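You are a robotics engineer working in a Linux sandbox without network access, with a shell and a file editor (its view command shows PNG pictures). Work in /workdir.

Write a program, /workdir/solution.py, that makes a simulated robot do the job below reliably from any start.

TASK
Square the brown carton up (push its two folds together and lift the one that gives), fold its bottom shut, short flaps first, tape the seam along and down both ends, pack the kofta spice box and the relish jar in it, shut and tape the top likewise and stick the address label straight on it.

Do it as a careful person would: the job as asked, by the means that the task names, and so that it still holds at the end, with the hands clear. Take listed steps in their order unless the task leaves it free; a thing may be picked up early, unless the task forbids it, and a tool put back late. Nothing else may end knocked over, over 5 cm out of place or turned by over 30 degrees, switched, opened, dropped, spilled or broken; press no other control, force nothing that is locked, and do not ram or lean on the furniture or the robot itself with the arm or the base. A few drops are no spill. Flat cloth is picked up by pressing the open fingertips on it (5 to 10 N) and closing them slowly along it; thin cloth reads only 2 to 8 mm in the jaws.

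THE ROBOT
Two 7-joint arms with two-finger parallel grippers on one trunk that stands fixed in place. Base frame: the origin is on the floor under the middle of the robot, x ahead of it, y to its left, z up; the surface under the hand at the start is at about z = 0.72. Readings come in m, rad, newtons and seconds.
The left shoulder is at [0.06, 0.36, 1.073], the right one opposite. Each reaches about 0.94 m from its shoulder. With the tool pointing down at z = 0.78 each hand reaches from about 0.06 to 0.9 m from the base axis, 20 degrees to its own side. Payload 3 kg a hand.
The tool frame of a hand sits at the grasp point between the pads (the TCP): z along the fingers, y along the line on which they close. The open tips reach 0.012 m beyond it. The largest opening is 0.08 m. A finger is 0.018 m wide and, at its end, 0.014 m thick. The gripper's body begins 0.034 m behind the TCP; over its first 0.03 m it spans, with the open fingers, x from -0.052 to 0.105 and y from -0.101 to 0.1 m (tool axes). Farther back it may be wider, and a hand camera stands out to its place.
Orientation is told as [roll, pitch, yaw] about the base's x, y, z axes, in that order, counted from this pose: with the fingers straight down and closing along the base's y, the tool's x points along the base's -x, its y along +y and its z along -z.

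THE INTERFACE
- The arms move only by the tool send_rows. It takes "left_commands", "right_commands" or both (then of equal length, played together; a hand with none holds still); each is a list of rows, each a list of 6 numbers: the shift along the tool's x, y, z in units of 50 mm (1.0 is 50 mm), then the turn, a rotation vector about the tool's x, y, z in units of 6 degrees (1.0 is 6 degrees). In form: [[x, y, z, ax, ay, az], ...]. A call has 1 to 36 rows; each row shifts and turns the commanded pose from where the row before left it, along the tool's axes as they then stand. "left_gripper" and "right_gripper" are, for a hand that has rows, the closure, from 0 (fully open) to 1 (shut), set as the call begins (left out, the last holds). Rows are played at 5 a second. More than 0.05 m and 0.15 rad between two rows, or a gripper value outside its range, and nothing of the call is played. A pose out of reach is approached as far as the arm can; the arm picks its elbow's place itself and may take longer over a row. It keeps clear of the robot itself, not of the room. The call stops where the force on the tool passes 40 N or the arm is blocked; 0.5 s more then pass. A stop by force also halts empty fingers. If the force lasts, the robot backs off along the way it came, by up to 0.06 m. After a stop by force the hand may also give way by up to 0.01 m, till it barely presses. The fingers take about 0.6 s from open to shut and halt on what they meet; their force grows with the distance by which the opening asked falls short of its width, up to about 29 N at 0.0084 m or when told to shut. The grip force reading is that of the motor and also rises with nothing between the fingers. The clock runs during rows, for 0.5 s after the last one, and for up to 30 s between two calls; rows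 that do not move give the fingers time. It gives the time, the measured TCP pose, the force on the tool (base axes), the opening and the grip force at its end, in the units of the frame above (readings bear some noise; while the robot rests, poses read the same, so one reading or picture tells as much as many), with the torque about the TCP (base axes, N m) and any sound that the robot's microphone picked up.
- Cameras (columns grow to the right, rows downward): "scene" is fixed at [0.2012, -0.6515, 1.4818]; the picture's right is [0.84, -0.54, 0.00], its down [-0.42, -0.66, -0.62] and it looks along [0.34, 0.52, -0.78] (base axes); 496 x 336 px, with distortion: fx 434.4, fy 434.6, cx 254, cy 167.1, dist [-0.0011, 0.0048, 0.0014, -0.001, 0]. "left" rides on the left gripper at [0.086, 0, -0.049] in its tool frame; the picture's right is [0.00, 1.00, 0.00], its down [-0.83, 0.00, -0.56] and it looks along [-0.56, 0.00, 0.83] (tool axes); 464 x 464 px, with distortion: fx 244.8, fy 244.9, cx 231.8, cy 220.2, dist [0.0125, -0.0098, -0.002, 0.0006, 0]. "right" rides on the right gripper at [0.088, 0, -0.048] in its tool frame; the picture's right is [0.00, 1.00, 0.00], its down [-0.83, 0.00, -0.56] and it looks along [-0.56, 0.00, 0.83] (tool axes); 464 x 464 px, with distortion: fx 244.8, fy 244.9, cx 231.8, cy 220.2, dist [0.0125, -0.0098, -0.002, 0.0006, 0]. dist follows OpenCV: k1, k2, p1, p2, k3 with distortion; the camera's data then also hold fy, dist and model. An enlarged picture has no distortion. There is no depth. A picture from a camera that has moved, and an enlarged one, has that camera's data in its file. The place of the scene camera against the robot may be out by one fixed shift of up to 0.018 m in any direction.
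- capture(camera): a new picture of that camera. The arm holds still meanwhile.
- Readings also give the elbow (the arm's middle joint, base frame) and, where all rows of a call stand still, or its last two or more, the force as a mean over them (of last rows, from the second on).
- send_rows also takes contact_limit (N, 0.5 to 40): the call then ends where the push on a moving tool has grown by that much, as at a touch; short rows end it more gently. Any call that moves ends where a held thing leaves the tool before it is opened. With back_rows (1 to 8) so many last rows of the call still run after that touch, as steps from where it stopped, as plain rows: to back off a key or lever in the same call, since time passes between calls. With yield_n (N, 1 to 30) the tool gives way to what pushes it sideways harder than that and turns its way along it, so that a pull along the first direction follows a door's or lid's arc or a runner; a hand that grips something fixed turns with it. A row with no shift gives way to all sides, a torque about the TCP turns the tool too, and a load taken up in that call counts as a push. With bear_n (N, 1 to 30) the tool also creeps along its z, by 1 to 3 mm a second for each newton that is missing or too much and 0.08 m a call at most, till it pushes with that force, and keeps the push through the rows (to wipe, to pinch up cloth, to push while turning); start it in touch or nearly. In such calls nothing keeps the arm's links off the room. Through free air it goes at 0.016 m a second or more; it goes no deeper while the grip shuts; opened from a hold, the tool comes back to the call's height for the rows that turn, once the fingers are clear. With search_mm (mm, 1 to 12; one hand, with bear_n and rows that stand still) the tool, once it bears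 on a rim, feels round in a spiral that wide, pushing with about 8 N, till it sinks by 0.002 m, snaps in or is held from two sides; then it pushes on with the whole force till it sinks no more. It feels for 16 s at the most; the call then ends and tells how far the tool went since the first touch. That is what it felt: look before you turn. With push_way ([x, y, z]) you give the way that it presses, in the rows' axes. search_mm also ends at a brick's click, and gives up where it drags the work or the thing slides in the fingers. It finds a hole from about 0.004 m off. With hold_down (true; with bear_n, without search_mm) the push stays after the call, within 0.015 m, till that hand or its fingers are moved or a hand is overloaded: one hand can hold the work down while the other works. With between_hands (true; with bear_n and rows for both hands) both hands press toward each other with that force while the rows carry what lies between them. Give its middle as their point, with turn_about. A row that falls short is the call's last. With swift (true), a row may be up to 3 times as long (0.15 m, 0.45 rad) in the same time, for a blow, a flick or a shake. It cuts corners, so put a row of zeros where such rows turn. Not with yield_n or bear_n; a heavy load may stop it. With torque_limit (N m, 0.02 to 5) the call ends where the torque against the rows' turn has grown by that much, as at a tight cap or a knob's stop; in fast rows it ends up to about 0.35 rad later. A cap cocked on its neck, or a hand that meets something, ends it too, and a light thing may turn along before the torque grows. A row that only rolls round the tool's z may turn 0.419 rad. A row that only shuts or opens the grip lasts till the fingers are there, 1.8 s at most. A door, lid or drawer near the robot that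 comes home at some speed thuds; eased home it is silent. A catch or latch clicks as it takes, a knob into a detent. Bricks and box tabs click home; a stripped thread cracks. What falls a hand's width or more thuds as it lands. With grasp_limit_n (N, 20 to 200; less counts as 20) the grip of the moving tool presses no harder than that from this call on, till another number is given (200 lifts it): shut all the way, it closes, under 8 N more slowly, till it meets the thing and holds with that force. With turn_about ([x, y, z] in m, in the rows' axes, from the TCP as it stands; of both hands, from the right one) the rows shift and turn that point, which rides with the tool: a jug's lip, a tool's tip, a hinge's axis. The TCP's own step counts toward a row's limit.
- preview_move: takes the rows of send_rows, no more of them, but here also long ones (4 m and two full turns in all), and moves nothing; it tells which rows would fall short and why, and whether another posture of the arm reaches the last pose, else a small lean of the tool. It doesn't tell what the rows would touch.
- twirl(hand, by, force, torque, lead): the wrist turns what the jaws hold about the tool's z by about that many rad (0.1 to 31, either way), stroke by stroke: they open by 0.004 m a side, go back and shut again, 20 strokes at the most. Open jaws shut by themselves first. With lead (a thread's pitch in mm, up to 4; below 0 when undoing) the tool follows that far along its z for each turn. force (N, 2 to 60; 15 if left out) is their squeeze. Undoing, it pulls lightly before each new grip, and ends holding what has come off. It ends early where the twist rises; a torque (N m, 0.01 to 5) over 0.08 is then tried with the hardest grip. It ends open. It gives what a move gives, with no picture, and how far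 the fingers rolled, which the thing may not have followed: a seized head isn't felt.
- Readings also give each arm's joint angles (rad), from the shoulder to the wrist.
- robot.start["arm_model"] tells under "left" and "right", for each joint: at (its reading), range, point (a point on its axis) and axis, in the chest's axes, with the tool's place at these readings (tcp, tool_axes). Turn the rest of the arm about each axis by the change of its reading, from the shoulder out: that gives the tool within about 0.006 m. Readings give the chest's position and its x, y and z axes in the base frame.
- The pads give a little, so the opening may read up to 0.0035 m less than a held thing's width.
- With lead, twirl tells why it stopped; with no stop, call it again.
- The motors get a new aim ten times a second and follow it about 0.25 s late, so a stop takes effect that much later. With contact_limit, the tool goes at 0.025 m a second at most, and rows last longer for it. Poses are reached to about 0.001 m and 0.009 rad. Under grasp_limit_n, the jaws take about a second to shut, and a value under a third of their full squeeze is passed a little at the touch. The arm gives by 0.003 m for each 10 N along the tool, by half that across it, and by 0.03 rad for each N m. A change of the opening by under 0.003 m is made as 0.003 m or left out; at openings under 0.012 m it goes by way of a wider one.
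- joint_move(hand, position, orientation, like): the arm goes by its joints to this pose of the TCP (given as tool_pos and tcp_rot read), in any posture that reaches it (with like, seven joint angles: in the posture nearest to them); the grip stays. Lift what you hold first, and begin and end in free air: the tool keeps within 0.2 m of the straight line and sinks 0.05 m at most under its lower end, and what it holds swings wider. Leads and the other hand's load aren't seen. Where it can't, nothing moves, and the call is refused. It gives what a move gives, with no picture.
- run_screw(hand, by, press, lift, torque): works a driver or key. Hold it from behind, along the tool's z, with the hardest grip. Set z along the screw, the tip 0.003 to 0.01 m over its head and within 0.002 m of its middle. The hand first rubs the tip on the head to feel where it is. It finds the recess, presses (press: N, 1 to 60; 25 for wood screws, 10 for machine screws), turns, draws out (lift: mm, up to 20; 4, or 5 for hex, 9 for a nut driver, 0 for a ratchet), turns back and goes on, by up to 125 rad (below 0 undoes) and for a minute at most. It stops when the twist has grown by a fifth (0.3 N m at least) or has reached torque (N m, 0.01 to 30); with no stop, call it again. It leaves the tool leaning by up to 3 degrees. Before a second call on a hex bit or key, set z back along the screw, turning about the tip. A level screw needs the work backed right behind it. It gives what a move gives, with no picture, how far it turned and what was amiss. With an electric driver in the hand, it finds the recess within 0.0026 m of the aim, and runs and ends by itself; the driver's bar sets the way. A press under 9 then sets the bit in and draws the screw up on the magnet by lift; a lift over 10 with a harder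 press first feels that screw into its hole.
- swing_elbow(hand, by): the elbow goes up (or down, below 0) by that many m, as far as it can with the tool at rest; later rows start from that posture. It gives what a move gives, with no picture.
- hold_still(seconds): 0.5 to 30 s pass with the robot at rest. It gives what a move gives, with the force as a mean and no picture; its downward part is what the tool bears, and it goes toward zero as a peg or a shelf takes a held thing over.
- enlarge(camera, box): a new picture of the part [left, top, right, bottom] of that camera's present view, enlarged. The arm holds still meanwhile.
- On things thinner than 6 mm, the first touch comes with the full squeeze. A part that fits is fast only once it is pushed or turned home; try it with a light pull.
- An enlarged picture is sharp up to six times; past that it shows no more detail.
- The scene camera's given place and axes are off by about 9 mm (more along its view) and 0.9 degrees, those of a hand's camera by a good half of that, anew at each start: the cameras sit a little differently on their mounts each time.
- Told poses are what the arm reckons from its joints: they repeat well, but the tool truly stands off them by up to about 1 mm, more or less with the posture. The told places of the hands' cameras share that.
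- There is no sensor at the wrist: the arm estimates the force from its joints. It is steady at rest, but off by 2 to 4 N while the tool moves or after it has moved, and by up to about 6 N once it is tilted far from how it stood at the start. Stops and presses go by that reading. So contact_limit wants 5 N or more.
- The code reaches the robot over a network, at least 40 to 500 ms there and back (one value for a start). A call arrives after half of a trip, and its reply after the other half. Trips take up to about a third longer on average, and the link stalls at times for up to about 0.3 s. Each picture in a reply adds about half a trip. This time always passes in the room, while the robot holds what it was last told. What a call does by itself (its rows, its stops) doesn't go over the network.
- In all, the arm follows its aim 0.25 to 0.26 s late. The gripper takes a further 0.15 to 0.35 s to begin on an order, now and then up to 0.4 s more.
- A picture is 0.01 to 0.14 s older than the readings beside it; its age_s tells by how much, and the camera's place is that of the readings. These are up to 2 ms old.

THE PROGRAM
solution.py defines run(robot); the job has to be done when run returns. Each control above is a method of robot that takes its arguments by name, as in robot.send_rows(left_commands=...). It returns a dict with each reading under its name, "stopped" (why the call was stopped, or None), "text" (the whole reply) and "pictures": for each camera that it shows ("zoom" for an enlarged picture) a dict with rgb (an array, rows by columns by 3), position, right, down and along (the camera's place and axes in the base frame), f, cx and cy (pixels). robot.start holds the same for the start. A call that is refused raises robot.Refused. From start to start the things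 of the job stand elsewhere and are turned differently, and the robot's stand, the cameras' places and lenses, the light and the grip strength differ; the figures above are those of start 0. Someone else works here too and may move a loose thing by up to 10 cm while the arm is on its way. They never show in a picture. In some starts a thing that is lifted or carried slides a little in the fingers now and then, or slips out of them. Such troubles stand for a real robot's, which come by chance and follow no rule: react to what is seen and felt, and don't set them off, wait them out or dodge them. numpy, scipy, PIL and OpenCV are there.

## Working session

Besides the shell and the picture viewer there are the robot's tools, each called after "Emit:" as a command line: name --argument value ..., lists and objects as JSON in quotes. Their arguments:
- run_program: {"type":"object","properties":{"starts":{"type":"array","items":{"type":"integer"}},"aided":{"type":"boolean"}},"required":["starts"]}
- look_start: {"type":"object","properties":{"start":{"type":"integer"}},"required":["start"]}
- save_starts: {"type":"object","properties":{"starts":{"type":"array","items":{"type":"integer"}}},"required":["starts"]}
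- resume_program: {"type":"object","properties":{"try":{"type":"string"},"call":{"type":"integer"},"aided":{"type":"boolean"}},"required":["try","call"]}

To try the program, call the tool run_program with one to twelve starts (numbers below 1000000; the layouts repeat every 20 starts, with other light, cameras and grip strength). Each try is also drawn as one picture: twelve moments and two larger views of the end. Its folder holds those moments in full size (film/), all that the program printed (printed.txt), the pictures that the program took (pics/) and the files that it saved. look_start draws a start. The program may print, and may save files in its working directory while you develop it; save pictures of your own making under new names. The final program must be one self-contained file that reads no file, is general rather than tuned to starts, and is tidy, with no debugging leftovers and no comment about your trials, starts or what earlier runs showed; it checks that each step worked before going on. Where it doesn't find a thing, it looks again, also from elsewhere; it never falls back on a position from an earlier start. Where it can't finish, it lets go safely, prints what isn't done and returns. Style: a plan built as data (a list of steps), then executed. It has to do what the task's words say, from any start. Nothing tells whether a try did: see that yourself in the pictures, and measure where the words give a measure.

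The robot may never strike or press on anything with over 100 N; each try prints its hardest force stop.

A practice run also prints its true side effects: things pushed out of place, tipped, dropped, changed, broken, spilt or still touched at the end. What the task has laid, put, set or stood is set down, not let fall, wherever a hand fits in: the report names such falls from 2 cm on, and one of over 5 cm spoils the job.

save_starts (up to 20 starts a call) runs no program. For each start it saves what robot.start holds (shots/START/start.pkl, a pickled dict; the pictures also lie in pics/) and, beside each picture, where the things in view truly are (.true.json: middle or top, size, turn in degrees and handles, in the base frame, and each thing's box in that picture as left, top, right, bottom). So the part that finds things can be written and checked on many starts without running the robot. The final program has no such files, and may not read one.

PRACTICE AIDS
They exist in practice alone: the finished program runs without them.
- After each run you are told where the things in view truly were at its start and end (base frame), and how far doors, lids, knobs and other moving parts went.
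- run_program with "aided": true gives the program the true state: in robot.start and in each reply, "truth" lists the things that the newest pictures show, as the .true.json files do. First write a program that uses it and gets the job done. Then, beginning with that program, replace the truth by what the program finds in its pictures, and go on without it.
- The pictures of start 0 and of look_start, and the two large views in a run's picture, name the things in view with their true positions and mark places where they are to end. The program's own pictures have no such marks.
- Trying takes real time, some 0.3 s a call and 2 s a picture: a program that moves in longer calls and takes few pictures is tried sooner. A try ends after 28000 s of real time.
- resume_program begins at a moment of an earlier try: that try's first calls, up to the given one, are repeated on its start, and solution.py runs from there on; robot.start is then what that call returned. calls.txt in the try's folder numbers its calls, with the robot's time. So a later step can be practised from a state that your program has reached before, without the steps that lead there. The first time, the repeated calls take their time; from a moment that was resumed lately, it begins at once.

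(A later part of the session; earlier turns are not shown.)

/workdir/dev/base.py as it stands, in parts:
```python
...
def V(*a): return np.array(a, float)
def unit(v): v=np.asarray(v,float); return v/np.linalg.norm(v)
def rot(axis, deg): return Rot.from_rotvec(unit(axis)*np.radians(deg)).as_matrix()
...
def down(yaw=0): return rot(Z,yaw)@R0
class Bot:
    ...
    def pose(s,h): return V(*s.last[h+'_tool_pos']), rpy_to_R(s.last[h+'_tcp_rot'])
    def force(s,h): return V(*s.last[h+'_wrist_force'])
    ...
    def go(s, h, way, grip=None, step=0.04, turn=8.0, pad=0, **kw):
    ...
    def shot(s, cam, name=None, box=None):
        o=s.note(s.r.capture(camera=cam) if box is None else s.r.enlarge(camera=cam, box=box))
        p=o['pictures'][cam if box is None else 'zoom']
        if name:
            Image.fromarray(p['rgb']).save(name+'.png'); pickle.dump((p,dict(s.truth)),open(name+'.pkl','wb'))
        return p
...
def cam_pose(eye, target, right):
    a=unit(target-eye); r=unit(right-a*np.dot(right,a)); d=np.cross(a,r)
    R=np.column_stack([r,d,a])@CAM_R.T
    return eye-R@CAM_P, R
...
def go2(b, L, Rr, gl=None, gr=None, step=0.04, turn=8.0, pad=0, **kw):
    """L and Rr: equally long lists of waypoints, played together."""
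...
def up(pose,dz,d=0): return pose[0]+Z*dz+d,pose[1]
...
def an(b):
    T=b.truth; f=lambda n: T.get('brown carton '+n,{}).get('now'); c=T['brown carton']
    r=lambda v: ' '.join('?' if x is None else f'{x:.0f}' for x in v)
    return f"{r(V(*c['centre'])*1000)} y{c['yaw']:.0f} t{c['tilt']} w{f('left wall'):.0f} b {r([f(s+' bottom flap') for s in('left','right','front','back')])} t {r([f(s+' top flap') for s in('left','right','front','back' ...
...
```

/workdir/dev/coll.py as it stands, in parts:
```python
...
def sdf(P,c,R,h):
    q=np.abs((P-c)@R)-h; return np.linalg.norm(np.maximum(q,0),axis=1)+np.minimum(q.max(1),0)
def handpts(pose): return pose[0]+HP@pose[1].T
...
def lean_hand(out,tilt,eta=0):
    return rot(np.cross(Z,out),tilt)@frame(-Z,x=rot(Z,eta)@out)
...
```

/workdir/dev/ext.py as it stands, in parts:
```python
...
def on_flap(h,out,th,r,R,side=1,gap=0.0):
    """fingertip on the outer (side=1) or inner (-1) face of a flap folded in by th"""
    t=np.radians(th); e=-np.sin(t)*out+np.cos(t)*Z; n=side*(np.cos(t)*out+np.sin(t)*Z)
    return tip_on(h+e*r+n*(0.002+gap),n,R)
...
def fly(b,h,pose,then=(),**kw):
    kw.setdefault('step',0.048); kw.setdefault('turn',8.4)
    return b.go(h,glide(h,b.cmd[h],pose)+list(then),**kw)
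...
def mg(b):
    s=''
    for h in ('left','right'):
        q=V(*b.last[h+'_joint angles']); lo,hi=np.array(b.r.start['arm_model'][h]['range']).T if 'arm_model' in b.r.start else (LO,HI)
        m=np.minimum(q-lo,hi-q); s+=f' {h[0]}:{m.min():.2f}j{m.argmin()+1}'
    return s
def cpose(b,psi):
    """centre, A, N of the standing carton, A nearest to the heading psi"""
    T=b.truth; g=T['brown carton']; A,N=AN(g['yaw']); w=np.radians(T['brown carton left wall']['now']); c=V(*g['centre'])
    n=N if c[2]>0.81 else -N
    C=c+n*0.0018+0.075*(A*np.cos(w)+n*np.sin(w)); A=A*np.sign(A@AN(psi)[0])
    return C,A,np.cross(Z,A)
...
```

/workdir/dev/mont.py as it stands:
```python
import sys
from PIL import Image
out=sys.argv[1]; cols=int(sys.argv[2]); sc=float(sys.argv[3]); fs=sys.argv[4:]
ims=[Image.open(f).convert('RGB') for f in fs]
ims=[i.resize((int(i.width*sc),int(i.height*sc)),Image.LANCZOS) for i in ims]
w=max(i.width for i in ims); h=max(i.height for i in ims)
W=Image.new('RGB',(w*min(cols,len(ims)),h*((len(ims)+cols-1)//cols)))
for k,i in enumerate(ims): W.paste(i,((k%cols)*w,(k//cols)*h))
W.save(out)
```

```bash
cd /workdir/dev; tail -1 ../runs/057_start21/calls.txt
cat > c2.py <<'E'
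from coll import *
def scene(sp,sm):
    out=[(V(0,s*0.0768,0.771),np.eye(3),V(0.11,0.002,0.051)) for s in(1,-1)]
    for s,a in((1,sp),(-1,sm)):
        R=rot(X,-s*a); out.append((V(0,s*0.0768,0.822)+R@V(0,0,0.038),R,V(0.11,0.002,0.038)))
    return out
for name,z,lats in (('box',0.760,np.arange(-0.03,0.03,0.005)),('jar',0.779,[0.04,0.045])):
  for sp,sm in ((45,45),(35,35),(25,25),(45,0)):
    best=[]
    for g in range(0,45,3):
      for lat in lats:
        P=handpts((V(0,lat,z),lean_hand(Y,-g))); best.append((round(min(sdf(P,*o).min() for o in scene(sp,sm))*1000),g,round(lat*1000)))
    print(name,sp,sm,sorted(best)[::-1][:4], [max([x for x in best if x[2]<=m],default=None) for m in (0,-10)])
E
python c2.py
```

```text
217 360.4 s capture
box 45 45 [(9, 30, 25), (7, 30, 20), (7, 27, 15), (6, 33, 25)] [(1, 18, 0), (-1, 12, -10)]
box 35 35 [(6, 33, 25), (6, 30, 20), (3, 30, 15), (3, 27, 15)] [(-1, 18, 0), (-1, 9, -10)]
box 25 25 [(1, 27, 10), (-1, 27, 15), (-1, 24, 15), (-1, 24, 5)] [(-1, 15, -5), (-1, 3, -25)]
box 45 0 [(-1, 27, 20), (-1, 27, 15), (-1, 27, 5), (-1, 21, 15)] [(-1, 3, -15), (-1, 3, -15)]
jar 45 45 [(23, 36, 40), (22, 39, 45), (21, 36, 45), (19, 33, 40)] [None, None]
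jar 35 35 [(16, 39, 45), (13, 36, 40), (12, 39, 40), (9, 36, 45)] [None, None]
jar 25 25 [(3, 39, 45), (1, 36, 40), (0, 39, 40), (-1, 36, 45)] [None, None]
jar 45 0 [(4, 27, 40), (2, 27, 45), (1, 30, 45), (-1, 36, 45)] [None, None]
```

```bash
cd /workdir/dev; cat > c2.py <<'E'
from coll import *
def scene(sp,sm):
    out=[(V(0,s*0.0768,0.771),np.eye(3),V(0.11,0.002,0.051)) for s in(1,-1)]
    for s,a in((1,sp),(-1,sm)):
        R=rot(X,-s*a); out.append((V(0,s*0.0768,0.822)+R@V(0,0,0.038),R,V(0.11,0.002,0.038)))
    return out
for name,z in (('box',0.760),('jar',0.779)):
  for sp in (35,45,55):
    s=f'{name} {sp}: '
    for lat in (0.025,0.032,0.04,0.048):
        s+=str(max((round(min(sdf(handpts((V(0,lat,z),lean_hand(Y,-g))),*o).min() for o in scene(sp,sp))*1000),g,round(lat*1000)) for g in range(20,48,2)))
    print(s)
E
python c2.py
cat > e38.py <<'E'
def run(robot):
    b=Bot(robot); b.shot('scene'); b.shot('left'); b.shot('right')
    C,A,N=cpose(b,25); C[2]=0.823
    def inner(th,gap=0): return [on_flap(C+o*0.0768,o,th,0.062,lean_hand(o,15),-1,gap) for o in (N,-N)]
    l,r=inner(0,0.012)
    go2(b,[up(l,0.05),l],[up(r,0.05),r],gl=1,gr=1,step=0.03)
    for t0,t1 in ((0,-45),(-45,-70),(-70,-100)):
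        ws=[inner(t) for t in np.linspace(t0,t1,6)[1:]]
        go2(b,[w[0] for w in ws],[w[1] for w in ws],step=0.01,pad=1); print(t1,an(b))
    ws=[inner(t) for t in (-80,-60,-40)]
    go2(b,[w[0] for w in ws]+[up(ws[-1][0],0.12)],[w[1] for w in ws]+[up(ws[-1][1],0.12)],step=0.025); b.shot('left','s1'); b.shot('right'); print('splayed',an(b),mg(b))
    C,A,N=cpose(b,25)
    fly(b,'right',(V(0.45,-0.5,1.08),down(90)))
    for name,h,o,z,lat,g,op in (('kofta spice box','left',N,0.753,0.03,34,0.1),('relish jar','right',-N,0.772,0.0425,37,0.0)):
        t=b.truth[name]; c=V(*t['centre']); c[2]=z
        x=rot(Z,t['yaw'])@X if h=='left' else V(0.7,0.7,0)
        x=unit(x*np.sign(x@V(0.5,0.87,0))); R=lean_hand(x,-g); off=0.005 if h=='left' else 0
        c=c+x*off
        fly(b,h,(c+Z*0.25,R),[(c+Z*0.06,R)],grip=op); b.shot(h,'p'+h); b.go(h,(c,R),step=0.015,pad=1)
        b.go(h,(c,R),grip=1,pad=3,grasp_limit_n=25); print(name,b.last[h+'_width'],b.last[h+'_finger_force'],b.force(h))
        b.go(h,(c+Z*0.2,R),step=0.03,pad=2); b.shot(h,'q'+h); print('held',b.force(h),b.truth[name],mg(b))
        R=lean_hand(o,-g); p=V(C[0],C[1],z+0.0075)+o*(lat+off)
        fly(b,h,(p+Z*0.2-o*0.006,R),[(p+Z*0.06-o*0.006,R)],pad=1); b.shot(h,'r'+h); print('over',an(b),mg(b))
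        b.go(h,[(p+Z*0.004-o*0.006,R),(p+Z*0.003,R),(p,R)],step=0.01,pad=2); print('in',an(b),mg(b))
        b.go(h,(p,R),grip=0.2 if h=='left' else 0.1,pad=2); b.go(h,(p+Z*0.22,R),step=0.03); b.shot(h,'t'+h); print('out',an(b),b.truth[name],cpose(b,25)[0])
        if h=='left': fly(b,h,(V(0.35,0.45,1.1),down(-20)))
    fly(b,'right',(V(0.45,-0.4,1.08),down(110)))
E
cat base.py ext.py e38.py > ../solution.py
```

```text
box 35: (6, 32, 25)(5, 34, 32)(4, 38, 40)(3, 40, 48)
box 45: (9, 30, 25)(10, 34, 32)(12, 36, 40)(10, 40, 48)
box 55: (13, 28, 25)(14, 32, 32)(16, 34, 40)(15, 36, 48)
jar 35: (13, 32, 25)(16, 34, 32)(16, 38, 40)(15, 40, 48)
jar 45: (17, 28, 25)(20, 32, 32)(23, 36, 40)(24, 38, 48)
jar 55: (20, 24, 25)(24, 28, 32)(28, 32, 40)(30, 36, 48)
```

Emit:
resume_program --try "057_start21" --call 217 --aided true

```text
start 21: the program ran to its end; ended at 387 s after 18 calls; force stops 2, the hardest at 40 N; side effects: none; picture: runs/058_start21/film.png
truly, at the start (base frame, m): brown carton middle [0.55, -0.175, 0.722], turned -90.0 degrees; kofta spice box middle [0.508, 0.16, 0.74], turned 68.0 degrees; brown carton inside top [0.505, -0.175, 0.798], turned -90.0 degrees; relish jar middle [0.414, 0.169, 0.752], turned 52.0 degrees; address label middle [0.645, 0.08, 0.795], turned -90.0 degrees; brown carton back bottom flap middle [0.461, -0.325, 0.731], turned to 0.0 degrees (shut 90.0, open 0.0); brown carton back wall middle [0.55, -0.325, 0.731], turned to 178.0 degrees (shut 90.0, open 0.0); label feeder middle [0.671, 0.08, 0.757], turned -90.0 degrees; brown carton front bottom flap middle [0.461, -0.175, 0.722], turned to 0.0 degrees (shut 90.0, open 0.0); brown carton left bottom flap middle [0.465, -0.14, 0.728],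 turned to 0.0 degrees (shut 90.0, open 0.0); brown carton left wall middle [0.55, -0.14, 0.728], turned to 2.0 degrees (shut 90.0, open 0.0); brown carton back top flap middle [0.639, -0.325, 0.731], turned to 0.0 degrees (shut 90.0, open 0.0); brown carton front top flap middle [0.639, -0.175, 0.722], turned to 0.0 degrees (shut 90.0, open 0.0); brown carton left top flap middle [0.635, -0.14, 0.728], turned to 0.0 degrees (shut 90.0, open 0.0); red tape gun middle [0.514, -0.606, 0.749], turned 10.0 degrees
truly, at the end (base frame, m): brown carton middle [0.554, -0.25, 0.773], turned -156.0 degrees; kofta spice box middle [0.511, 0.161, 0.74], turned 67.0 degrees; brown carton inside top [0.523, -0.18, 0.728], turned -156.0 degrees; relish jar middle [0.414, 0.169, 0.752], turned 52.0 degrees; address label middle [0.645, 0.08, 0.795], turned -90.0 degrees; brown carton back top flap middle [0.474, -0.085, 0.848], turned to -50.0 degrees (shut 90.0, open 0.0); brown carton left top flap middle [0.622, -0.135, 0.857], turned to 0.0 degrees (shut 90.0, open 0.0); brown carton right top flap middle [0.418, -0.227, 0.857], turned to 0.0 degrees (shut 90.0, open 0.0); brown carton front top flap middle [0.566, -0.277, 0.848], turned to -50.6 degrees (shut 90.0, open 0.0); brown carton back wall middle [0.486, -0.112, 0.772], turned to 92.5 degrees (shut 90.0, open 0.0); brown carton left wall middle [0.622, -0.136, 0.773], turned to 87.5 degrees (shut 90.0, open 0.0); brown carton right wall middle [0.418, -0.226, 0.773], turned to 87.5 degrees (shut 90.0, open 0.0); brown carton back bottom flap middle [0.501, -0.147, 0.722], turned to 89.9 degrees (shut 90.0, open 0.0); brown carton left bottom flap middle [0.588, -0.153, 0.726], turned to 89.7 degrees (shut 90.0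, open 0.0); brown carton right bottom flap middle [0.452, -0.21, 0.726], turned to 89.7 degrees (shut 90.0, open 0.0); brown carton front bottom flap middle [0.539, -0.215, 0.722], turned to 89.9 degrees (shut 90.0, open 0.0)
truly, parts that move: brown carton back bottom flap turns from 90 (shut) to 0 (open) degrees: 0 at the start, 0 to 89.9 on the way, 89.9 at the end; brown carton back wall turns from 90 (shut) to 0 (open) degrees: 178 at the start, 92.5 to 178 on the way, 92.5 at the end; brown carton front bottom flap turns from 90 (shut) to 0 (open) degrees: 0 at the start, 0 to 89.9 on the way, 89.9 at the end; brown carton left bottom flap turns from 90 (shut) to 0 (open) degrees: 0 at the start, 0 to 89.7 on the way, 89.7 at the end; brown carton left wall turns from 90 (shut) to 0 (open) degrees: 2 at the start, 2 to 87.5 on the way, 87.5 at the end; brown carton back top flap turns from 90 (shut) to 0 (open) degrees: 0 at the start, -98.5 to 0.6 on the way, -50 at the end; brown carton front top flap turns from 90 (shut) to 0 (open) degrees: 0 at the start, -99.5 to 0.4 on the way, -50.6 at the end; brown carton left top flap turns from 90 (shut) to 0 (open) degrees: 0 at the start, 0 to 0 on the way, 0 at the end
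-45 554 -250 773 y-156 t90 w88 b 90 ? 90 90 t 0 0 -44 -42 FL 2 -4 2 FR -2 6 4
-70 554 -250 773 y-156 t90 w88 b 90 ? 90 90 t 0 0 -69 -68 FL 2 -3 3 FR -3 4 5
-100 554 -250 773 y-156 t90 w88 b 90 ? 90 90 t 0 0 -100 -98 FL 1 -2 3 FR -0 2 4
splayed 554 -250 773 y-156 t90 w88 b 90 90 90 90 t 0 0 -51 -50 FL 0 1 -3 FR -0 0 -2  l:0.89j4 r:0.81j4
  stopped left stopped in row 5 (left hand): the force on the tool passed its limit at 40 N (the readings are from after the 
  stopped left stopped in row 4 (left hand): the force on the tool passed its limit at 40 N (the readings are from after the 
kofta spice box 0.0442 22.7 [-1.2 -0.7  5.8]
  NOTE stopped in row 4 (left hand): the held thing left the tool; the commanded pose is now the measured one
  stopped left stopped in row 4 (left hand): the held thing left the tool; the commanded pose is now the measured one
held [0.8 0.  2.5] {'name': 'kofta spice box', 'centre': [0.511, 0.161, 0.74], 'size': [0.085, 0.045, 0.04], 'yaw': 67.0, 'tilt': 0, 'foot_top_z': [0.72, 0.76]}  l:0.73j4 r:0.56j4
  NOTE left hand out of reach, approached as far as the arm can: row 8 (row 8: the arm is stretched; short by 0.008 m and 0.017 rad)
```

```bash
cd /workdir/dev; tail -19 ../runs/058_start21/calls.txt | tr '\n' ';'
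python - <<'E'
s=open('e38.py').read()
i=s.index("    C,A,N=cpose(b,25); C[2]=0.823"); j=s.index("    C,A,N=cpose(b,25)\n")
s=s[:i]+s[j:]
s=s.replace("    for name,h,o,z","""    c=V(0.414,0.169,0.775); d=V(0.44,0.34,0.775); R=down(-90)
    fly(b,'left',(c+Z*0.25,R),[(c+Z*0.04,R)],grip=0); b.go('left',(c,R),step=0.02,pad=1); b.go('left',(c,R),grip=1,pad=3)
    b.go('left',[(c+Z*0.05,R),(d+Z*0.05,R),(d+Z*0.01,R)]); b.go('left',(d,R),step=0.005,pad=1); b.go('left',(d,R),grip=0,pad=2); b.go('left',(d+Z*0.2,R)); b.shot('left')
    for name,h,o,z""").replace("if h=='left' else V(0.7,0.7,0)","if h=='left' else V(0.5,0.87,0)").replace("fly(b,h,(V(0.35,0.45,1.1),down(-20)))","fly(b,h,(V(0.3,0.68,1.1),down(0)))").replace("b.truth[name],mg","b.truth[name]['centre'],mg").replace("b.truth[name],cpose","b.truth[name]['centre'],cpose")
open('e39.py','w').write(s)
E
cat base.py ext.py e39.py > ../solution.py
```

```text
217 360.4 s capture;218 360.8 s capture;219 361.2 s capture;220 361.6 s capture;221 363.7 s send_rows;222 366.1 s send_rows;223 368.1 s send_rows;224 370.1 s send_rows;225 372.4 s send_rows;226 372.7 s capture;227 373.3 s capture;228 375.4 s send_rows;229 378.6 s send_rows;230 378.8 s capture;231 380.9 s send_rows;232 382.4 s send_rows;233 383.6 s send_rows;234 383.9 s capture;235 387.0 s send_rows;
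```

Emit:
resume_program --try "058_start21" --call 227 --aided true

```text
start 21: the program ran to its end; ended at 405 s after 19 calls; force stops 2, the hardest at 40 N; side effects: none; picture: runs/059_start21/film.png
truly, at the start (base frame, m): brown carton middle [0.55, -0.175, 0.722], turned -90.0 degrees; kofta spice box middle [0.508, 0.16, 0.74], turned 68.0 degrees; brown carton inside top [0.505, -0.175, 0.798], turned -90.0 degrees; relish jar middle [0.414, 0.169, 0.752], turned 52.0 degrees; address label middle [0.645, 0.08, 0.795], turned -90.0 degrees; brown carton back bottom flap middle [0.461, -0.325, 0.731], turned to 0.0 degrees (shut 90.0, open 0.0); brown carton back wall middle [0.55, -0.325, 0.731], turned to 178.0 degrees (shut 90.0, open 0.0); label feeder middle [0.671, 0.08, 0.757], turned -90.0 degrees; brown carton front bottom flap middle [0.461, -0.175, 0.722], turned to 0.0 degrees (shut 90.0, open 0.0); brown carton left bottom flap middle [0.465, -0.14, 0.728], turned to 0.0 degrees (shut 90.0, open 0.0); brown carton left wall middle [0.55, -0.14, 0.728], turned to 2.0 degrees (shut 90.0, open 0.0); brown carton back top flap middle [0.639, -0.325, 0.731], turned to 0.0 degrees (shut 90.0, open 0.0); brown carton front top flap middle [0.639, -0.175, 0.722], turned to 0.0 degrees (shut 90.0, open 0.0); brown carton left top flap middle [0.635, -0.14, 0.728], turned to 0.0 degrees (shut 90.0, open 0.0); red tape gun middle [0.514, -0.606, 0.749], turned 10.0 degrees
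truly, at the end (base frame, m): brown carton middle [0.554, -0.25, 0.773], turned -156.0 degrees; kofta spice box middle [0.508, 0.16, 0.74], turned 68.0 degrees; brown carton inside top [0.523, -0.18, 0.728], turned -156.0 degrees; relish jar middle [0.441, 0.34, 0.752], turned 52.0 degrees; address label middle [0.645, 0.08, 0.795], turned -90.0 degrees; brown carton back top flap middle [0.474, -0.085, 0.848], turned to -50.0 degrees (shut 90.0, open 0.0); brown carton left top flap middle [0.622, -0.135, 0.857], turned to 0.0 degrees (shut 90.0, open 0.0); brown carton right top flap middle [0.418, -0.227, 0.857], turned to 0.0 degrees (shut 90.0, open 0.0); brown carton front top flap middle [0.566, -0.277, 0.848], turned to -50.6 degrees (shut 90.0, open 0.0); brown carton back wall middle [0.486, -0.112, 0.772], turned to 92.5 degrees (shut 90.0, open 0.0); brown carton left wall middle [0.622, -0.136, 0.773], turned to 87.5 degrees (shut 90.0, open 0.0); brown carton right wall middle [0.418, -0.226, 0.773], turned to 87.5 degrees (shut 90.0, open 0.0); brown carton back bottom flap middle [0.501, -0.147, 0.722], turned to 89.9 degrees (shut 90.0, open 0.0); brown carton left bottom flap middle [0.588, -0.153, 0.726], turned to 89.7 degrees (shut 90.0, open 0.0); brown carton front bottom flap middle [0.539, -0.215, 0.722], turned to 89.9 degrees (shut 90.0, open 0.0); brown carton right bottom flap middle [0.452, -0.21, 0.726], turned to 89.7 degrees (shut 90.0, open 0.0)
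truly, parts that move: brown carton back bottom flap turns from 90 (shut) to 0 (open) degrees: 0 at the start, 0 to 89.9 on the way, 89.9 at the end; brown carton back wall turns from 90 (shut) to 0 (open) degrees: 178 at the start, 92.5 to 178 on the way, 92.5 at the end; brown carton front bottom flap turns from 90 (shut) to 0 (open) degrees: 0 at the start, 0 to 89.9 on the way, 89.9 at the end; brown carton left bottom flap turns from 90 (shut) to 0 (open) degrees: 0 at the start, 0 to 89.7 on the way, 89.7 at the end; brown carton left wall turns from 90 (shut) to 0 (open) degrees: 2 at the start, 2 to 87.5 on the way, 87.5 at the end; brown carton back top flap turns from 90 (shut) to 0 (open) degrees: 0 at the start, -98.5 to 0.5 on the way, -50 at the end; brown carton front top flap turns from 90 (shut) to 0 (open) degrees: 0 at the start, -99.5 to 0.4 on the way, -50.6 at the end; brown carton left top flap turns from 90 (shut) to 0 (open) degrees: 0 at the start, 0 to 0 on the way, 0 at the end
  stopped left stopped in row 5 (left hand): the force on the tool passed its limit at 40 N (the readings are from after the 
  stopped left stopped in row 3 (left hand): the force on the tool passed its limit at 40 N (the readings are from after the 
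kofta spice box 0.0442 23.2 [ 1.2 -1.2  0.2]
held [0.3 0.  1.6] [0.508, 0.16, 0.74]  l:0.74j4 r:0.57j4
  NOTE left hand out of reach, approached as far as the arm can: row 8 (row 8: the arm is stretched; short by 0.014 m and 0.035 rad)
```

```bash
cd /workdir/runs/059_start21; ls . film | tr '\n' ' '; python ../../dev/mont.py /workdir/m0.png 3 1 pleft.png qleft.png $(ls film/* | sed -n 12p)
```

```text
.: calls.txt film film.png pics pleft.pkl pleft.png printed.txt qleft.pkl qleft.png solution.py  film: 00_360s.png 01_360s.png 02_374s.png 03_374s.png 04_374s.png 05_374s.png 06_395s.png 07_395s.png 08_395s.png 09_395s.png 10_405s.png 11_405s.png 
```

View /workdir/m0.png

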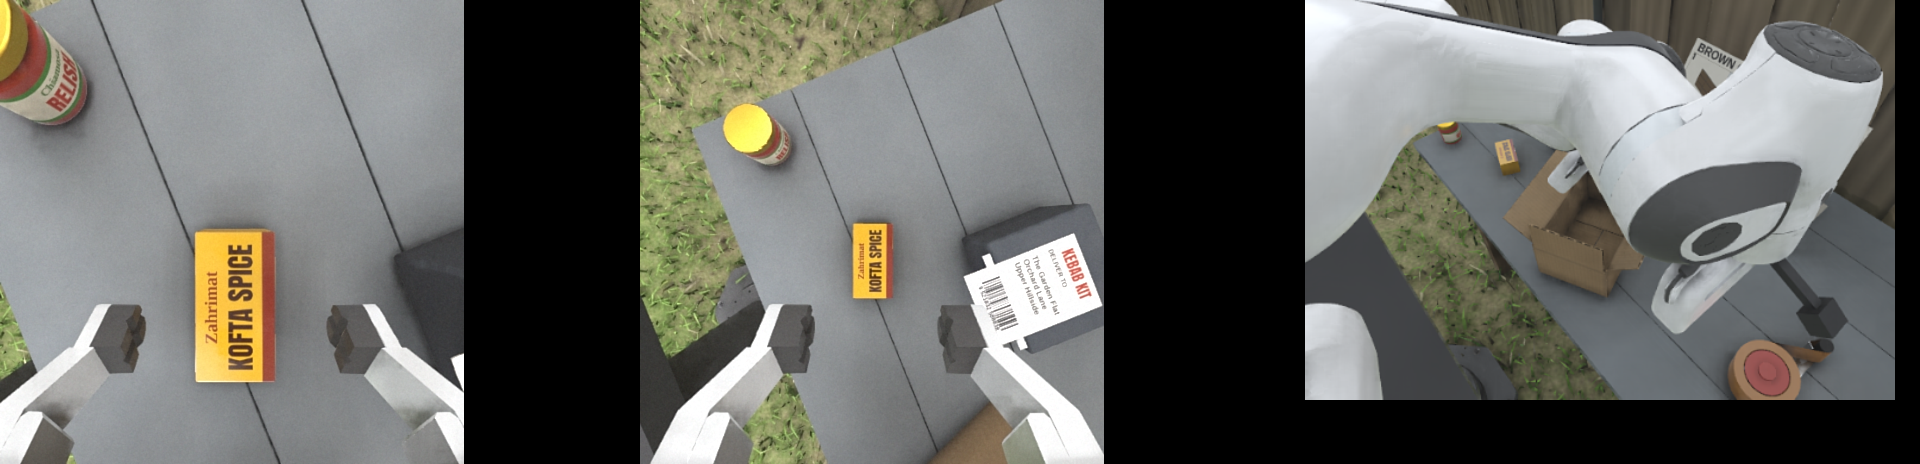

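```bash
cd /workdir/dev; tail -20 ../runs/059_start21/calls.txt | tr '\n' ';'; cat > e40.py <<'E'
def run(robot):
    b=Bot(robot); p,R=b.cmd['left']; print(p,R)
    for dz in (0.04,0.045,0.05,0.053,0.056,0.059,0.062):
        o=b.go('left',(p-Z*dz,R),step=0.01,pad=2); F=b.force('left'); T=V(*b.last['left_torque'])
        print(dz,b.pose('left')[0],'F',F,'Ttool',R.T@T,'r tool',R.T@np.cross(F,T)/max(F@F,1))
        if o['stopped'] or np.linalg.norm(F)>20: break
    b.shot('left','a'); b.go('right',(V(0.62,-0.3,1.1),None)); b.go('right',cam_pose(V(0.72,-0.12,1.0),V(0.58,0.12,0.78),V(-1,-0.5,0))); b.shot('right','b')
E
cat base.py ext.py e40.py > ../solution.py
```

```text
227 373.3 s capture;228 373.7 s capture;229 374.1 s capture;230 374.5 s capture;231 377.4 s send_rows;232 380.5 s send_rows;233 381.9 s send_rows;234 384.0 s send_rows;235 386.4 s send_rows;236 387.8 s send_rows;237 389.5 s send_rows;238 391.3 s send_rows;239 391.5 s capture;240 395.0 s send_rows;241 395.3 s capture;242 397.2 s send_rows;243 398.4 s send_rows;244 401.8 s send_rows;245 402.0 s capture;246 405.0 s send_rows;
```

Emit:
resume_program --try "059_start21" --call 240 --aided true

```text
start 21: the program ran to its end; ended at 412 s after 11 calls; force stops 0; side effects: kit label is still touched; picture: runs/060_start21/film.png
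truly, at the start (base frame, m): brown carton middle [0.55, -0.175, 0.722], turned -90.0 degrees; kofta spice box middle [0.508, 0.16, 0.74], turned 68.0 degrees; brown carton inside top [0.505, -0.175, 0.798], turned -90.0 degrees; relish jar middle [0.414, 0.169, 0.752], turned 52.0 degrees; address label middle [0.645, 0.08, 0.795], turned -90.0 degrees; brown carton back bottom flap middle [0.461, -0.325, 0.731], turned to 0.0 degrees (shut 90.0, open 0.0); brown carton back wall middle [0.55, -0.325, 0.731], turned to 178.0 degrees (shut 90.0, open 0.0); label feeder middle [0.671, 0.08, 0.757], turned -90.0 degrees; brown carton front bottom flap middle [0.461, -0.175, 0.722], turned to 0.0 degrees (shut 90.0, open 0.0); brown carton left bottom flap middle [0.465, -0.14, 0.728], turned to 0.0 degrees (shut 90.0, open 0.0); brown carton left wall middle [0.55, -0.14, 0.728], turned to 2.0 degrees (shut 90.0, open 0.0); brown carton back top flap middle [0.639, -0.325, 0.731], turned to 0.0 degrees (shut 90.0, open 0.0); brown carton front top flap middle [0.639, -0.175, 0.722], turned to 0.0 degrees (shut 90.0, open 0.0); brown carton left top flap middle [0.635, -0.14, 0.728], turned to 0.0 degrees (shut 90.0, open 0.0); red tape gun middle [0.514, -0.606, 0.749], turned 10.0 degrees
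truly, at the end (base frame, m): brown carton middle [0.554, -0.25, 0.773], turned -156.0 degrees; kofta spice box middle [0.508, 0.16, 0.74], turned 68.0 degrees; brown carton inside top [0.523, -0.18, 0.728], turned -156.0 degrees; relish jar middle [0.441, 0.34, 0.752], turned 47.0 degrees; address label middle [0.645, 0.08, 0.796], turned -90.0 degrees; brown carton left top flap middle [0.622, -0.135, 0.857], turned to 0.0 degrees (shut 90.0, open 0.0); label feeder middle [0.671, 0.08, 0.757], turned -90.0 degrees; brown carton left wall middle [0.622, -0.136, 0.773], turned to 87.5 degrees (shut 90.0, open 0.0); brown carton back top flap middle [0.474, -0.085, 0.848], turned to -50.0 degrees (shut 90.0, open 0.0); brown carton back wall middle [0.486, -0.112, 0.772], turned to 92.5 degrees (shut 90.0, open 0.0); brown carton left bottom flap middle [0.588, -0.153, 0.726], turned to 89.7 degrees (shut 90.0, open 0.0); brown carton front top flap middle [0.566, -0.277, 0.848], turned to -50.6 degrees (shut 90.0, open 0.0); brown carton back bottom flap middle [0.501, -0.147, 0.722], turned to 89.9 degrees (shut 90.0, open 0.0); brown carton right top flap middle [0.418, -0.227, 0.857], turned to 0.0 degrees (shut 90.0, open 0.0); brown carton front bottom flap middle [0.539, -0.215, 0.722], turned to 89.9 degrees (shut 90.0, open 0.0); leaflet middle [0.899, -0.25, 0.853], turned -90.0 degrees
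truly, parts that move: brown carton back bottom flap turns from 90 (shut) to 0 (open) degrees: 0 at the start, 0 to 89.9 on the way, 89.9 at the end; brown carton back wall turns from 90 (shut) to 0 (open) degrees: 178 at the start, 92.5 to 178 on the way, 92.5 at the end; brown carton front bottom flap turns from 90 (shut) to 0 (open) degrees: 0 at the start, 0 to 89.9 on the way, 89.9 at the end; brown carton left bottom flap turns from 90 (shut) to 0 (open) degrees: 0 at the start, 0 to 89.7 on the way, 89.7 at the end; brown carton left wall turns from 90 (shut) to 0 (open) degrees: 2 at the start, 2 to 87.5 on the way, 87.5 at the end; brown carton back top flap turns from 90 (shut) to 0 (open) degrees: 0 at the start, -50 to 0 on the way, -50 at the end; brown carton front top flap turns from 90 (shut) to 0 (open) degrees: 0 at the start, -50.6 to 0 on the way, -50.6 at the end; brown carton left top flap turns from 90 (shut) to 0 (open) degrees: 0 at the start, 0 to 0 on the way, 0 at the end
[0.511  0.1649 0.8135] [[ 0.3103  0.9267  0.2119]
 [ 0.7654 -0.3757  0.5225]
 [ 0.5638  0.     -0.8259]]
0.04 [0.5114 0.165  0.7731] F [ 1.4 -1.   1.9] Ttool [-0.0709 -0.015   0.1696] r tool [0.0391 0.0003 0.0164]
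0.045 [0.5104 0.1648 0.7688] F [-0.3  0.3  2.9] Ttool [-0.1355 -0.0962  0.0528] r tool [-0.0282  0.0254 -0.026 ]
0.05 [0.5105 0.1644 0.766 ] F [-3.5  2.4  8.2] Ttool [-0.6776 -0.3757 -0.1962] r tool [-0.018   0.0621 -0.0566]
0.053 [0.5104 0.164  0.7639] F [-4.8  3.  11.5] Ttool [-1.0955 -0.5167 -0.3362] r tool [-0.0167  0.0746 -0.0601]
0.056 [0.51   0.1634 0.7616] F [-6.9  1.8 13.6] Ttool [-1.36   -0.3929 -0.3957] r tool [-0.0077  0.0794 -0.0523]
0.059 [0.5095 0.1629 0.7594] F [-7.3  1.4 15.5] Ttool [-1.6701 -0.425  -0.4621] r tool [-0.0082  0.0888 -0.0521]
0.062 [0.5095 0.1626 0.7576] F [-9.7  1.7 18.9] Ttool [-2.0558 -0.5026 -0.7375] r tool [-0.0029  0.0905 -0.0535]
```

```bash
cd /workdir/dev
python - <<'E'
s=open('e39.py').read()
s=s.replace("c=V(0.414,0.169,0.775); d=V(0.44,0.34,0.775); R=down(-90)","c=V(0.508,0.16,0.763); d=V(0.45,0.17,0.763); R=down(-112)").replace("    fly(b,'right',(V(0.45,-0.5,1.08),down(90)))\n","")
open('e41.py','w').write(s)
E
cat base.py ext.py e41.py > ../solution.py
```

```text
(no output)
```

Emit:
resume_program --try "059_start21" --call 239 --aided true

```text
start 21: the program crashed; ended at 393 s after 3 calls; force stops 0; side effects: none; picture: runs/061_start21/film.png
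truly, at the start (base frame, m): brown carton middle [0.55, -0.175, 0.722], turned -90.0 degrees; kofta spice box middle [0.508, 0.16, 0.74], turned 68.0 degrees; brown carton inside top [0.505, -0.175, 0.798], turned -90.0 degrees; relish jar middle [0.414, 0.169, 0.752], turned 52.0 degrees; address label middle [0.645, 0.08, 0.795], turned -90.0 degrees; brown carton back bottom flap middle [0.461, -0.325, 0.731], turned to 0.0 degrees (shut 90.0, open 0.0); brown carton back wall middle [0.55, -0.325, 0.731], turned to 178.0 degrees (shut 90.0, open 0.0); label feeder middle [0.671, 0.08, 0.757], turned -90.0 degrees; brown carton front bottom flap middle [0.461, -0.175, 0.722], turned to 0.0 degrees (shut 90.0, open 0.0); brown carton left bottom flap middle [0.465, -0.14, 0.728], turned to 0.0 degrees (shut 90.0, open 0.0); brown carton left wall middle [0.55, -0.14, 0.728], turned to 2.0 degrees (shut 90.0, open 0.0); brown carton back top flap middle [0.639, -0.325, 0.731], turned to 0.0 degrees (shut 90.0, open 0.0); brown carton front top flap middle [0.639, -0.175, 0.722], turned to 0.0 degrees (shut 90.0, open 0.0); brown carton left top flap middle [0.635, -0.14, 0.728], turned to 0.0 degrees (shut 90.0, open 0.0); red tape gun middle [0.514, -0.606, 0.749], turned 10.0 degrees
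truly, at the end (base frame, m): brown carton middle [0.554, -0.25, 0.773], turned -156.0 degrees; kofta spice box middle [0.508, 0.16, 0.74], turned 68.0 degrees; brown carton inside top [0.523, -0.18, 0.728], turned -156.0 degrees; relish jar middle [0.441, 0.34, 0.752], turned 52.0 degrees; address label middle [0.645, 0.08, 0.795], turned -90.0 degrees; brown carton front top flap middle [0.566, -0.277, 0.848], turned to -50.6 degrees (shut 90.0, open 0.0); brown carton right top flap middle [0.418, -0.227, 0.857], turned to 0.0 degrees (shut 90.0, open 0.0); red tape gun middle [0.516, -0.607, 0.749], turned 10.0 degrees; label feeder middle [0.671, 0.08, 0.757], turned -90.0 degrees; brown carton right wall middle [0.418, -0.226, 0.773], turned to 87.5 degrees (shut 90.0, open 0.0); brown carton back top flap middle [0.474, -0.085, 0.848], turned to -50.0 degrees (shut 90.0, open 0.0)
truly, parts that move: brown carton back bottom flap turns from 90 (shut) to 0 (open) degrees: 0 at the start, 0 to 89.9 on the way, 89.9 at the end; brown carton back wall turns from 90 (shut) to 0 (open) degrees: 178 at the start, 92.5 to 178 on the way, 92.5 at the end; brown carton front bottom flap turns from 90 (shut) to 0 (open) degrees: 0 at the start, 0 to 89.9 on the way, 89.9 at the end; brown carton left bottom flap turns from 90 (shut) to 0 (open) degrees: 0 at the start, 0 to 89.7 on the way, 89.7 at the end; brown carton left wall turns from 90 (shut) to 0 (open) degrees: 2 at the start, 2 to 87.5 on the way, 87.5 at the end; brown carton back top flap turns from 90 (shut) to 0 (open) degrees: 0 at the start, -50 to 0 on the way, -50 at the end; brown carton front top flap turns from 90 (shut) to 0 (open) degrees: 0 at the start, -50.6 to 0 on the way, -50.6 at the end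; brown carton left top flap turns from 90 (shut) to 0 (open) degrees: 0 at the start, 0 to 0 on the way, 0 at the end
Traceback (most recent call last):
  File "solution.py", line 265, in run
    C,A,N=cpose(b,25)
          ~~~~~^^^^^^
  File "solution.py", line 254, in cpose
    T=b.truth; g=T['brown carton']; A,N=AN(g['yaw']); w=np.radians(T['brown carton left wall']['now']); c=V(*g['centre'])
                                                                   ~^^^^^^^^^^^^^^^^^^^^^^^^^^
KeyError: 'brown carton left wall'
```

```bash
cd /workdir/dev; python - <<'E'
s=open('ext.py').read()
s=s.replace("w=np.radians(T['brown carton left wall']['now']); c=","w=np.radians(wall(b)); c=")
s+='''
def wall(b):
    for n,f in (('left',lambda v:v),('right',lambda v:v),('back',lambda v:180-v)):
        if 'brown carton '+n+' wall' in b.truth: return f(b.truth['brown carton '+n+' wall']['now'])
    return 88
def an(b):
    T=b.truth; f=lambda n: T.get('brown carton '+n,{}).get('now'); c=T['brown carton']
    r=lambda v: ' '.join('?' if x is None else f'{x:.0f}' for x in v)
    return f"{r(V(*c['centre'])*1000)} y{c['yaw']:.0f} t{c['tilt']} w{wall(b):.0f} b {r([f(s+' bottom flap') for s in('left','right','front','back')])} t {r([f(s+' top flap') for s in('left','right','front','back')])} FL {r(b.force('left'))} FR {r(b.force('right'))}"
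'''
open('ext.py','w').write(s)
E
cat base.py ext.py e41.py > ../solution.py
```

```text
(no output)
```

Emit:
resume_program --try "059_start21" --call 239 --aided true

```text
start 21: the program ran to its end; ended at 422 s after 18 calls; force stops 2, the hardest at 42 N; side effects: spice box is still touched; picture: runs/062_start21/film.png
truly, at the start (base frame, m): brown carton middle [0.55, -0.175, 0.722], turned -90.0 degrees; kofta spice box middle [0.508, 0.16, 0.74], turned 68.0 degrees; brown carton inside top [0.505, -0.175, 0.798], turned -90.0 degrees; relish jar middle [0.414, 0.169, 0.752], turned 52.0 degrees; address label middle [0.645, 0.08, 0.795], turned -90.0 degrees; brown carton back bottom flap middle [0.461, -0.325, 0.731], turned to 0.0 degrees (shut 90.0, open 0.0); brown carton back wall middle [0.55, -0.325, 0.731], turned to 178.0 degrees (shut 90.0, open 0.0); label feeder middle [0.671, 0.08, 0.757], turned -90.0 degrees; brown carton front bottom flap middle [0.461, -0.175, 0.722], turned to 0.0 degrees (shut 90.0, open 0.0); brown carton left bottom flap middle [0.465, -0.14, 0.728], turned to 0.0 degrees (shut 90.0, open 0.0); brown carton left wall middle [0.55, -0.14, 0.728], turned to 2.0 degrees (shut 90.0, open 0.0); brown carton back top flap middle [0.639, -0.325, 0.731], turned to 0.0 degrees (shut 90.0, open 0.0); brown carton front top flap middle [0.639, -0.175, 0.722], turned to 0.0 degrees (shut 90.0, open 0.0); brown carton left top flap middle [0.635, -0.14, 0.728], turned to 0.0 degrees (shut 90.0, open 0.0); red tape gun middle [0.514, -0.606, 0.749], turned 10.0 degrees
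truly, at the end (base frame, m): brown carton middle [0.554, -0.25, 0.773], turned -156.0 degrees; kofta spice box middle [0.508, -0.146, 0.931], turned 113.0 degrees; brown carton inside top [0.523, -0.18, 0.728], turned -156.0 degrees; relish jar middle [0.441, 0.34, 0.752], turned 52.0 degrees; address label middle [0.645, 0.08, 0.795], turned -90.0 degrees; brown carton back top flap middle [0.474, -0.085, 0.848], turned to -50.0 degrees (shut 90.0, open 0.0); brown carton left top flap middle [0.622, -0.135, 0.857], turned to 0.0 degrees (shut 90.0, open 0.0); brown carton right top flap middle [0.418, -0.227, 0.857], turned to 0.0 degrees (shut 90.0, open 0.0); brown carton front top flap middle [0.566, -0.277, 0.848], turned to -50.6 degrees (shut 90.0, open 0.0); brown carton back wall middle [0.486, -0.112, 0.772], turned to 92.5 degrees (shut 90.0, open 0.0); brown carton left wall middle [0.622, -0.136, 0.773], turned to 87.5 degrees (shut 90.0, open 0.0); brown carton right wall middle [0.418, -0.226, 0.773], turned to 87.5 degrees (shut 90.0, open 0.0); brown carton back bottom flap middle [0.501, -0.147, 0.722], turned to 89.9 degrees (shut 90.0, open 0.0); brown carton left bottom flap middle [0.588, -0.153, 0.726], turned to 89.7 degrees (shut 90.0, open 0.0); brown carton right bottom flap middle [0.452, -0.21, 0.726], turned to 89.7 degrees (shut 90.0, open 0.0); brown carton front bottom flap middle [0.539, -0.215, 0.722], turned to 89.9 degrees (shut 90.0, open 0.0)
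truly, parts that move: brown carton back bottom flap turns from 90 (shut) to 0 (open) degrees: 0 at the start, 0 to 89.9 on the way, 89.9 at the end; brown carton back wall turns from 90 (shut) to 0 (open) degrees: 178 at the start, 92.5 to 178 on the way, 92.5 at the end; brown carton front bottom flap turns from 90 (shut) to 0 (open) degrees: 0 at the start, 0 to 89.9 on the way, 89.9 at the end; brown carton left bottom flap turns from 90 (shut) to 0 (open) degrees: 0 at the start, 0 to 89.7 on the way, 89.7 at the end; brown carton left wall turns from 90 (shut) to 0 (open) degrees: 2 at the start, 2 to 87.5 on the way, 87.5 at the end; brown carton back top flap turns from 90 (shut) to 0 (open) degrees: 0 at the start, -50 to 0 on the way, -50 at the end; brown carton front top flap turns from 90 (shut) to 0 (open) degrees: 0 at the start, -50.6 to 0 on the way, -50.6 at the end; brown carton left top flap turns from 90 (shut) to 0 (open) degrees: 0 at the start, 0 to 0 on the way, 0 at the end
  NOTE stopped in row 4 (left hand): the held thing left the tool; the commanded pose is now the measured one
  stopped left stopped in row 4 (left hand): the held thing left the tool; the commanded pose is now the measured one
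  stopped left stopped in row 5 (left hand): the force on the tool passed its limit at 42 N (the readings are from after the 
  stopped left stopped in row 4 (left hand): the force on the tool passed its limit at 40 N (the readings are from after the 
kofta spice box 0.0442 22.7 [-2.  -0.3  5.3]
held [1.6 0.1 0. ] [0.526, 0.157, 0.925]  l:0.82j4 r:0.57j4
  NOTE left hand out of reach, approached as far as the arm can: row 8 (row 8: the arm is stretched; short by 0.011 m and 0.017 rad)
```

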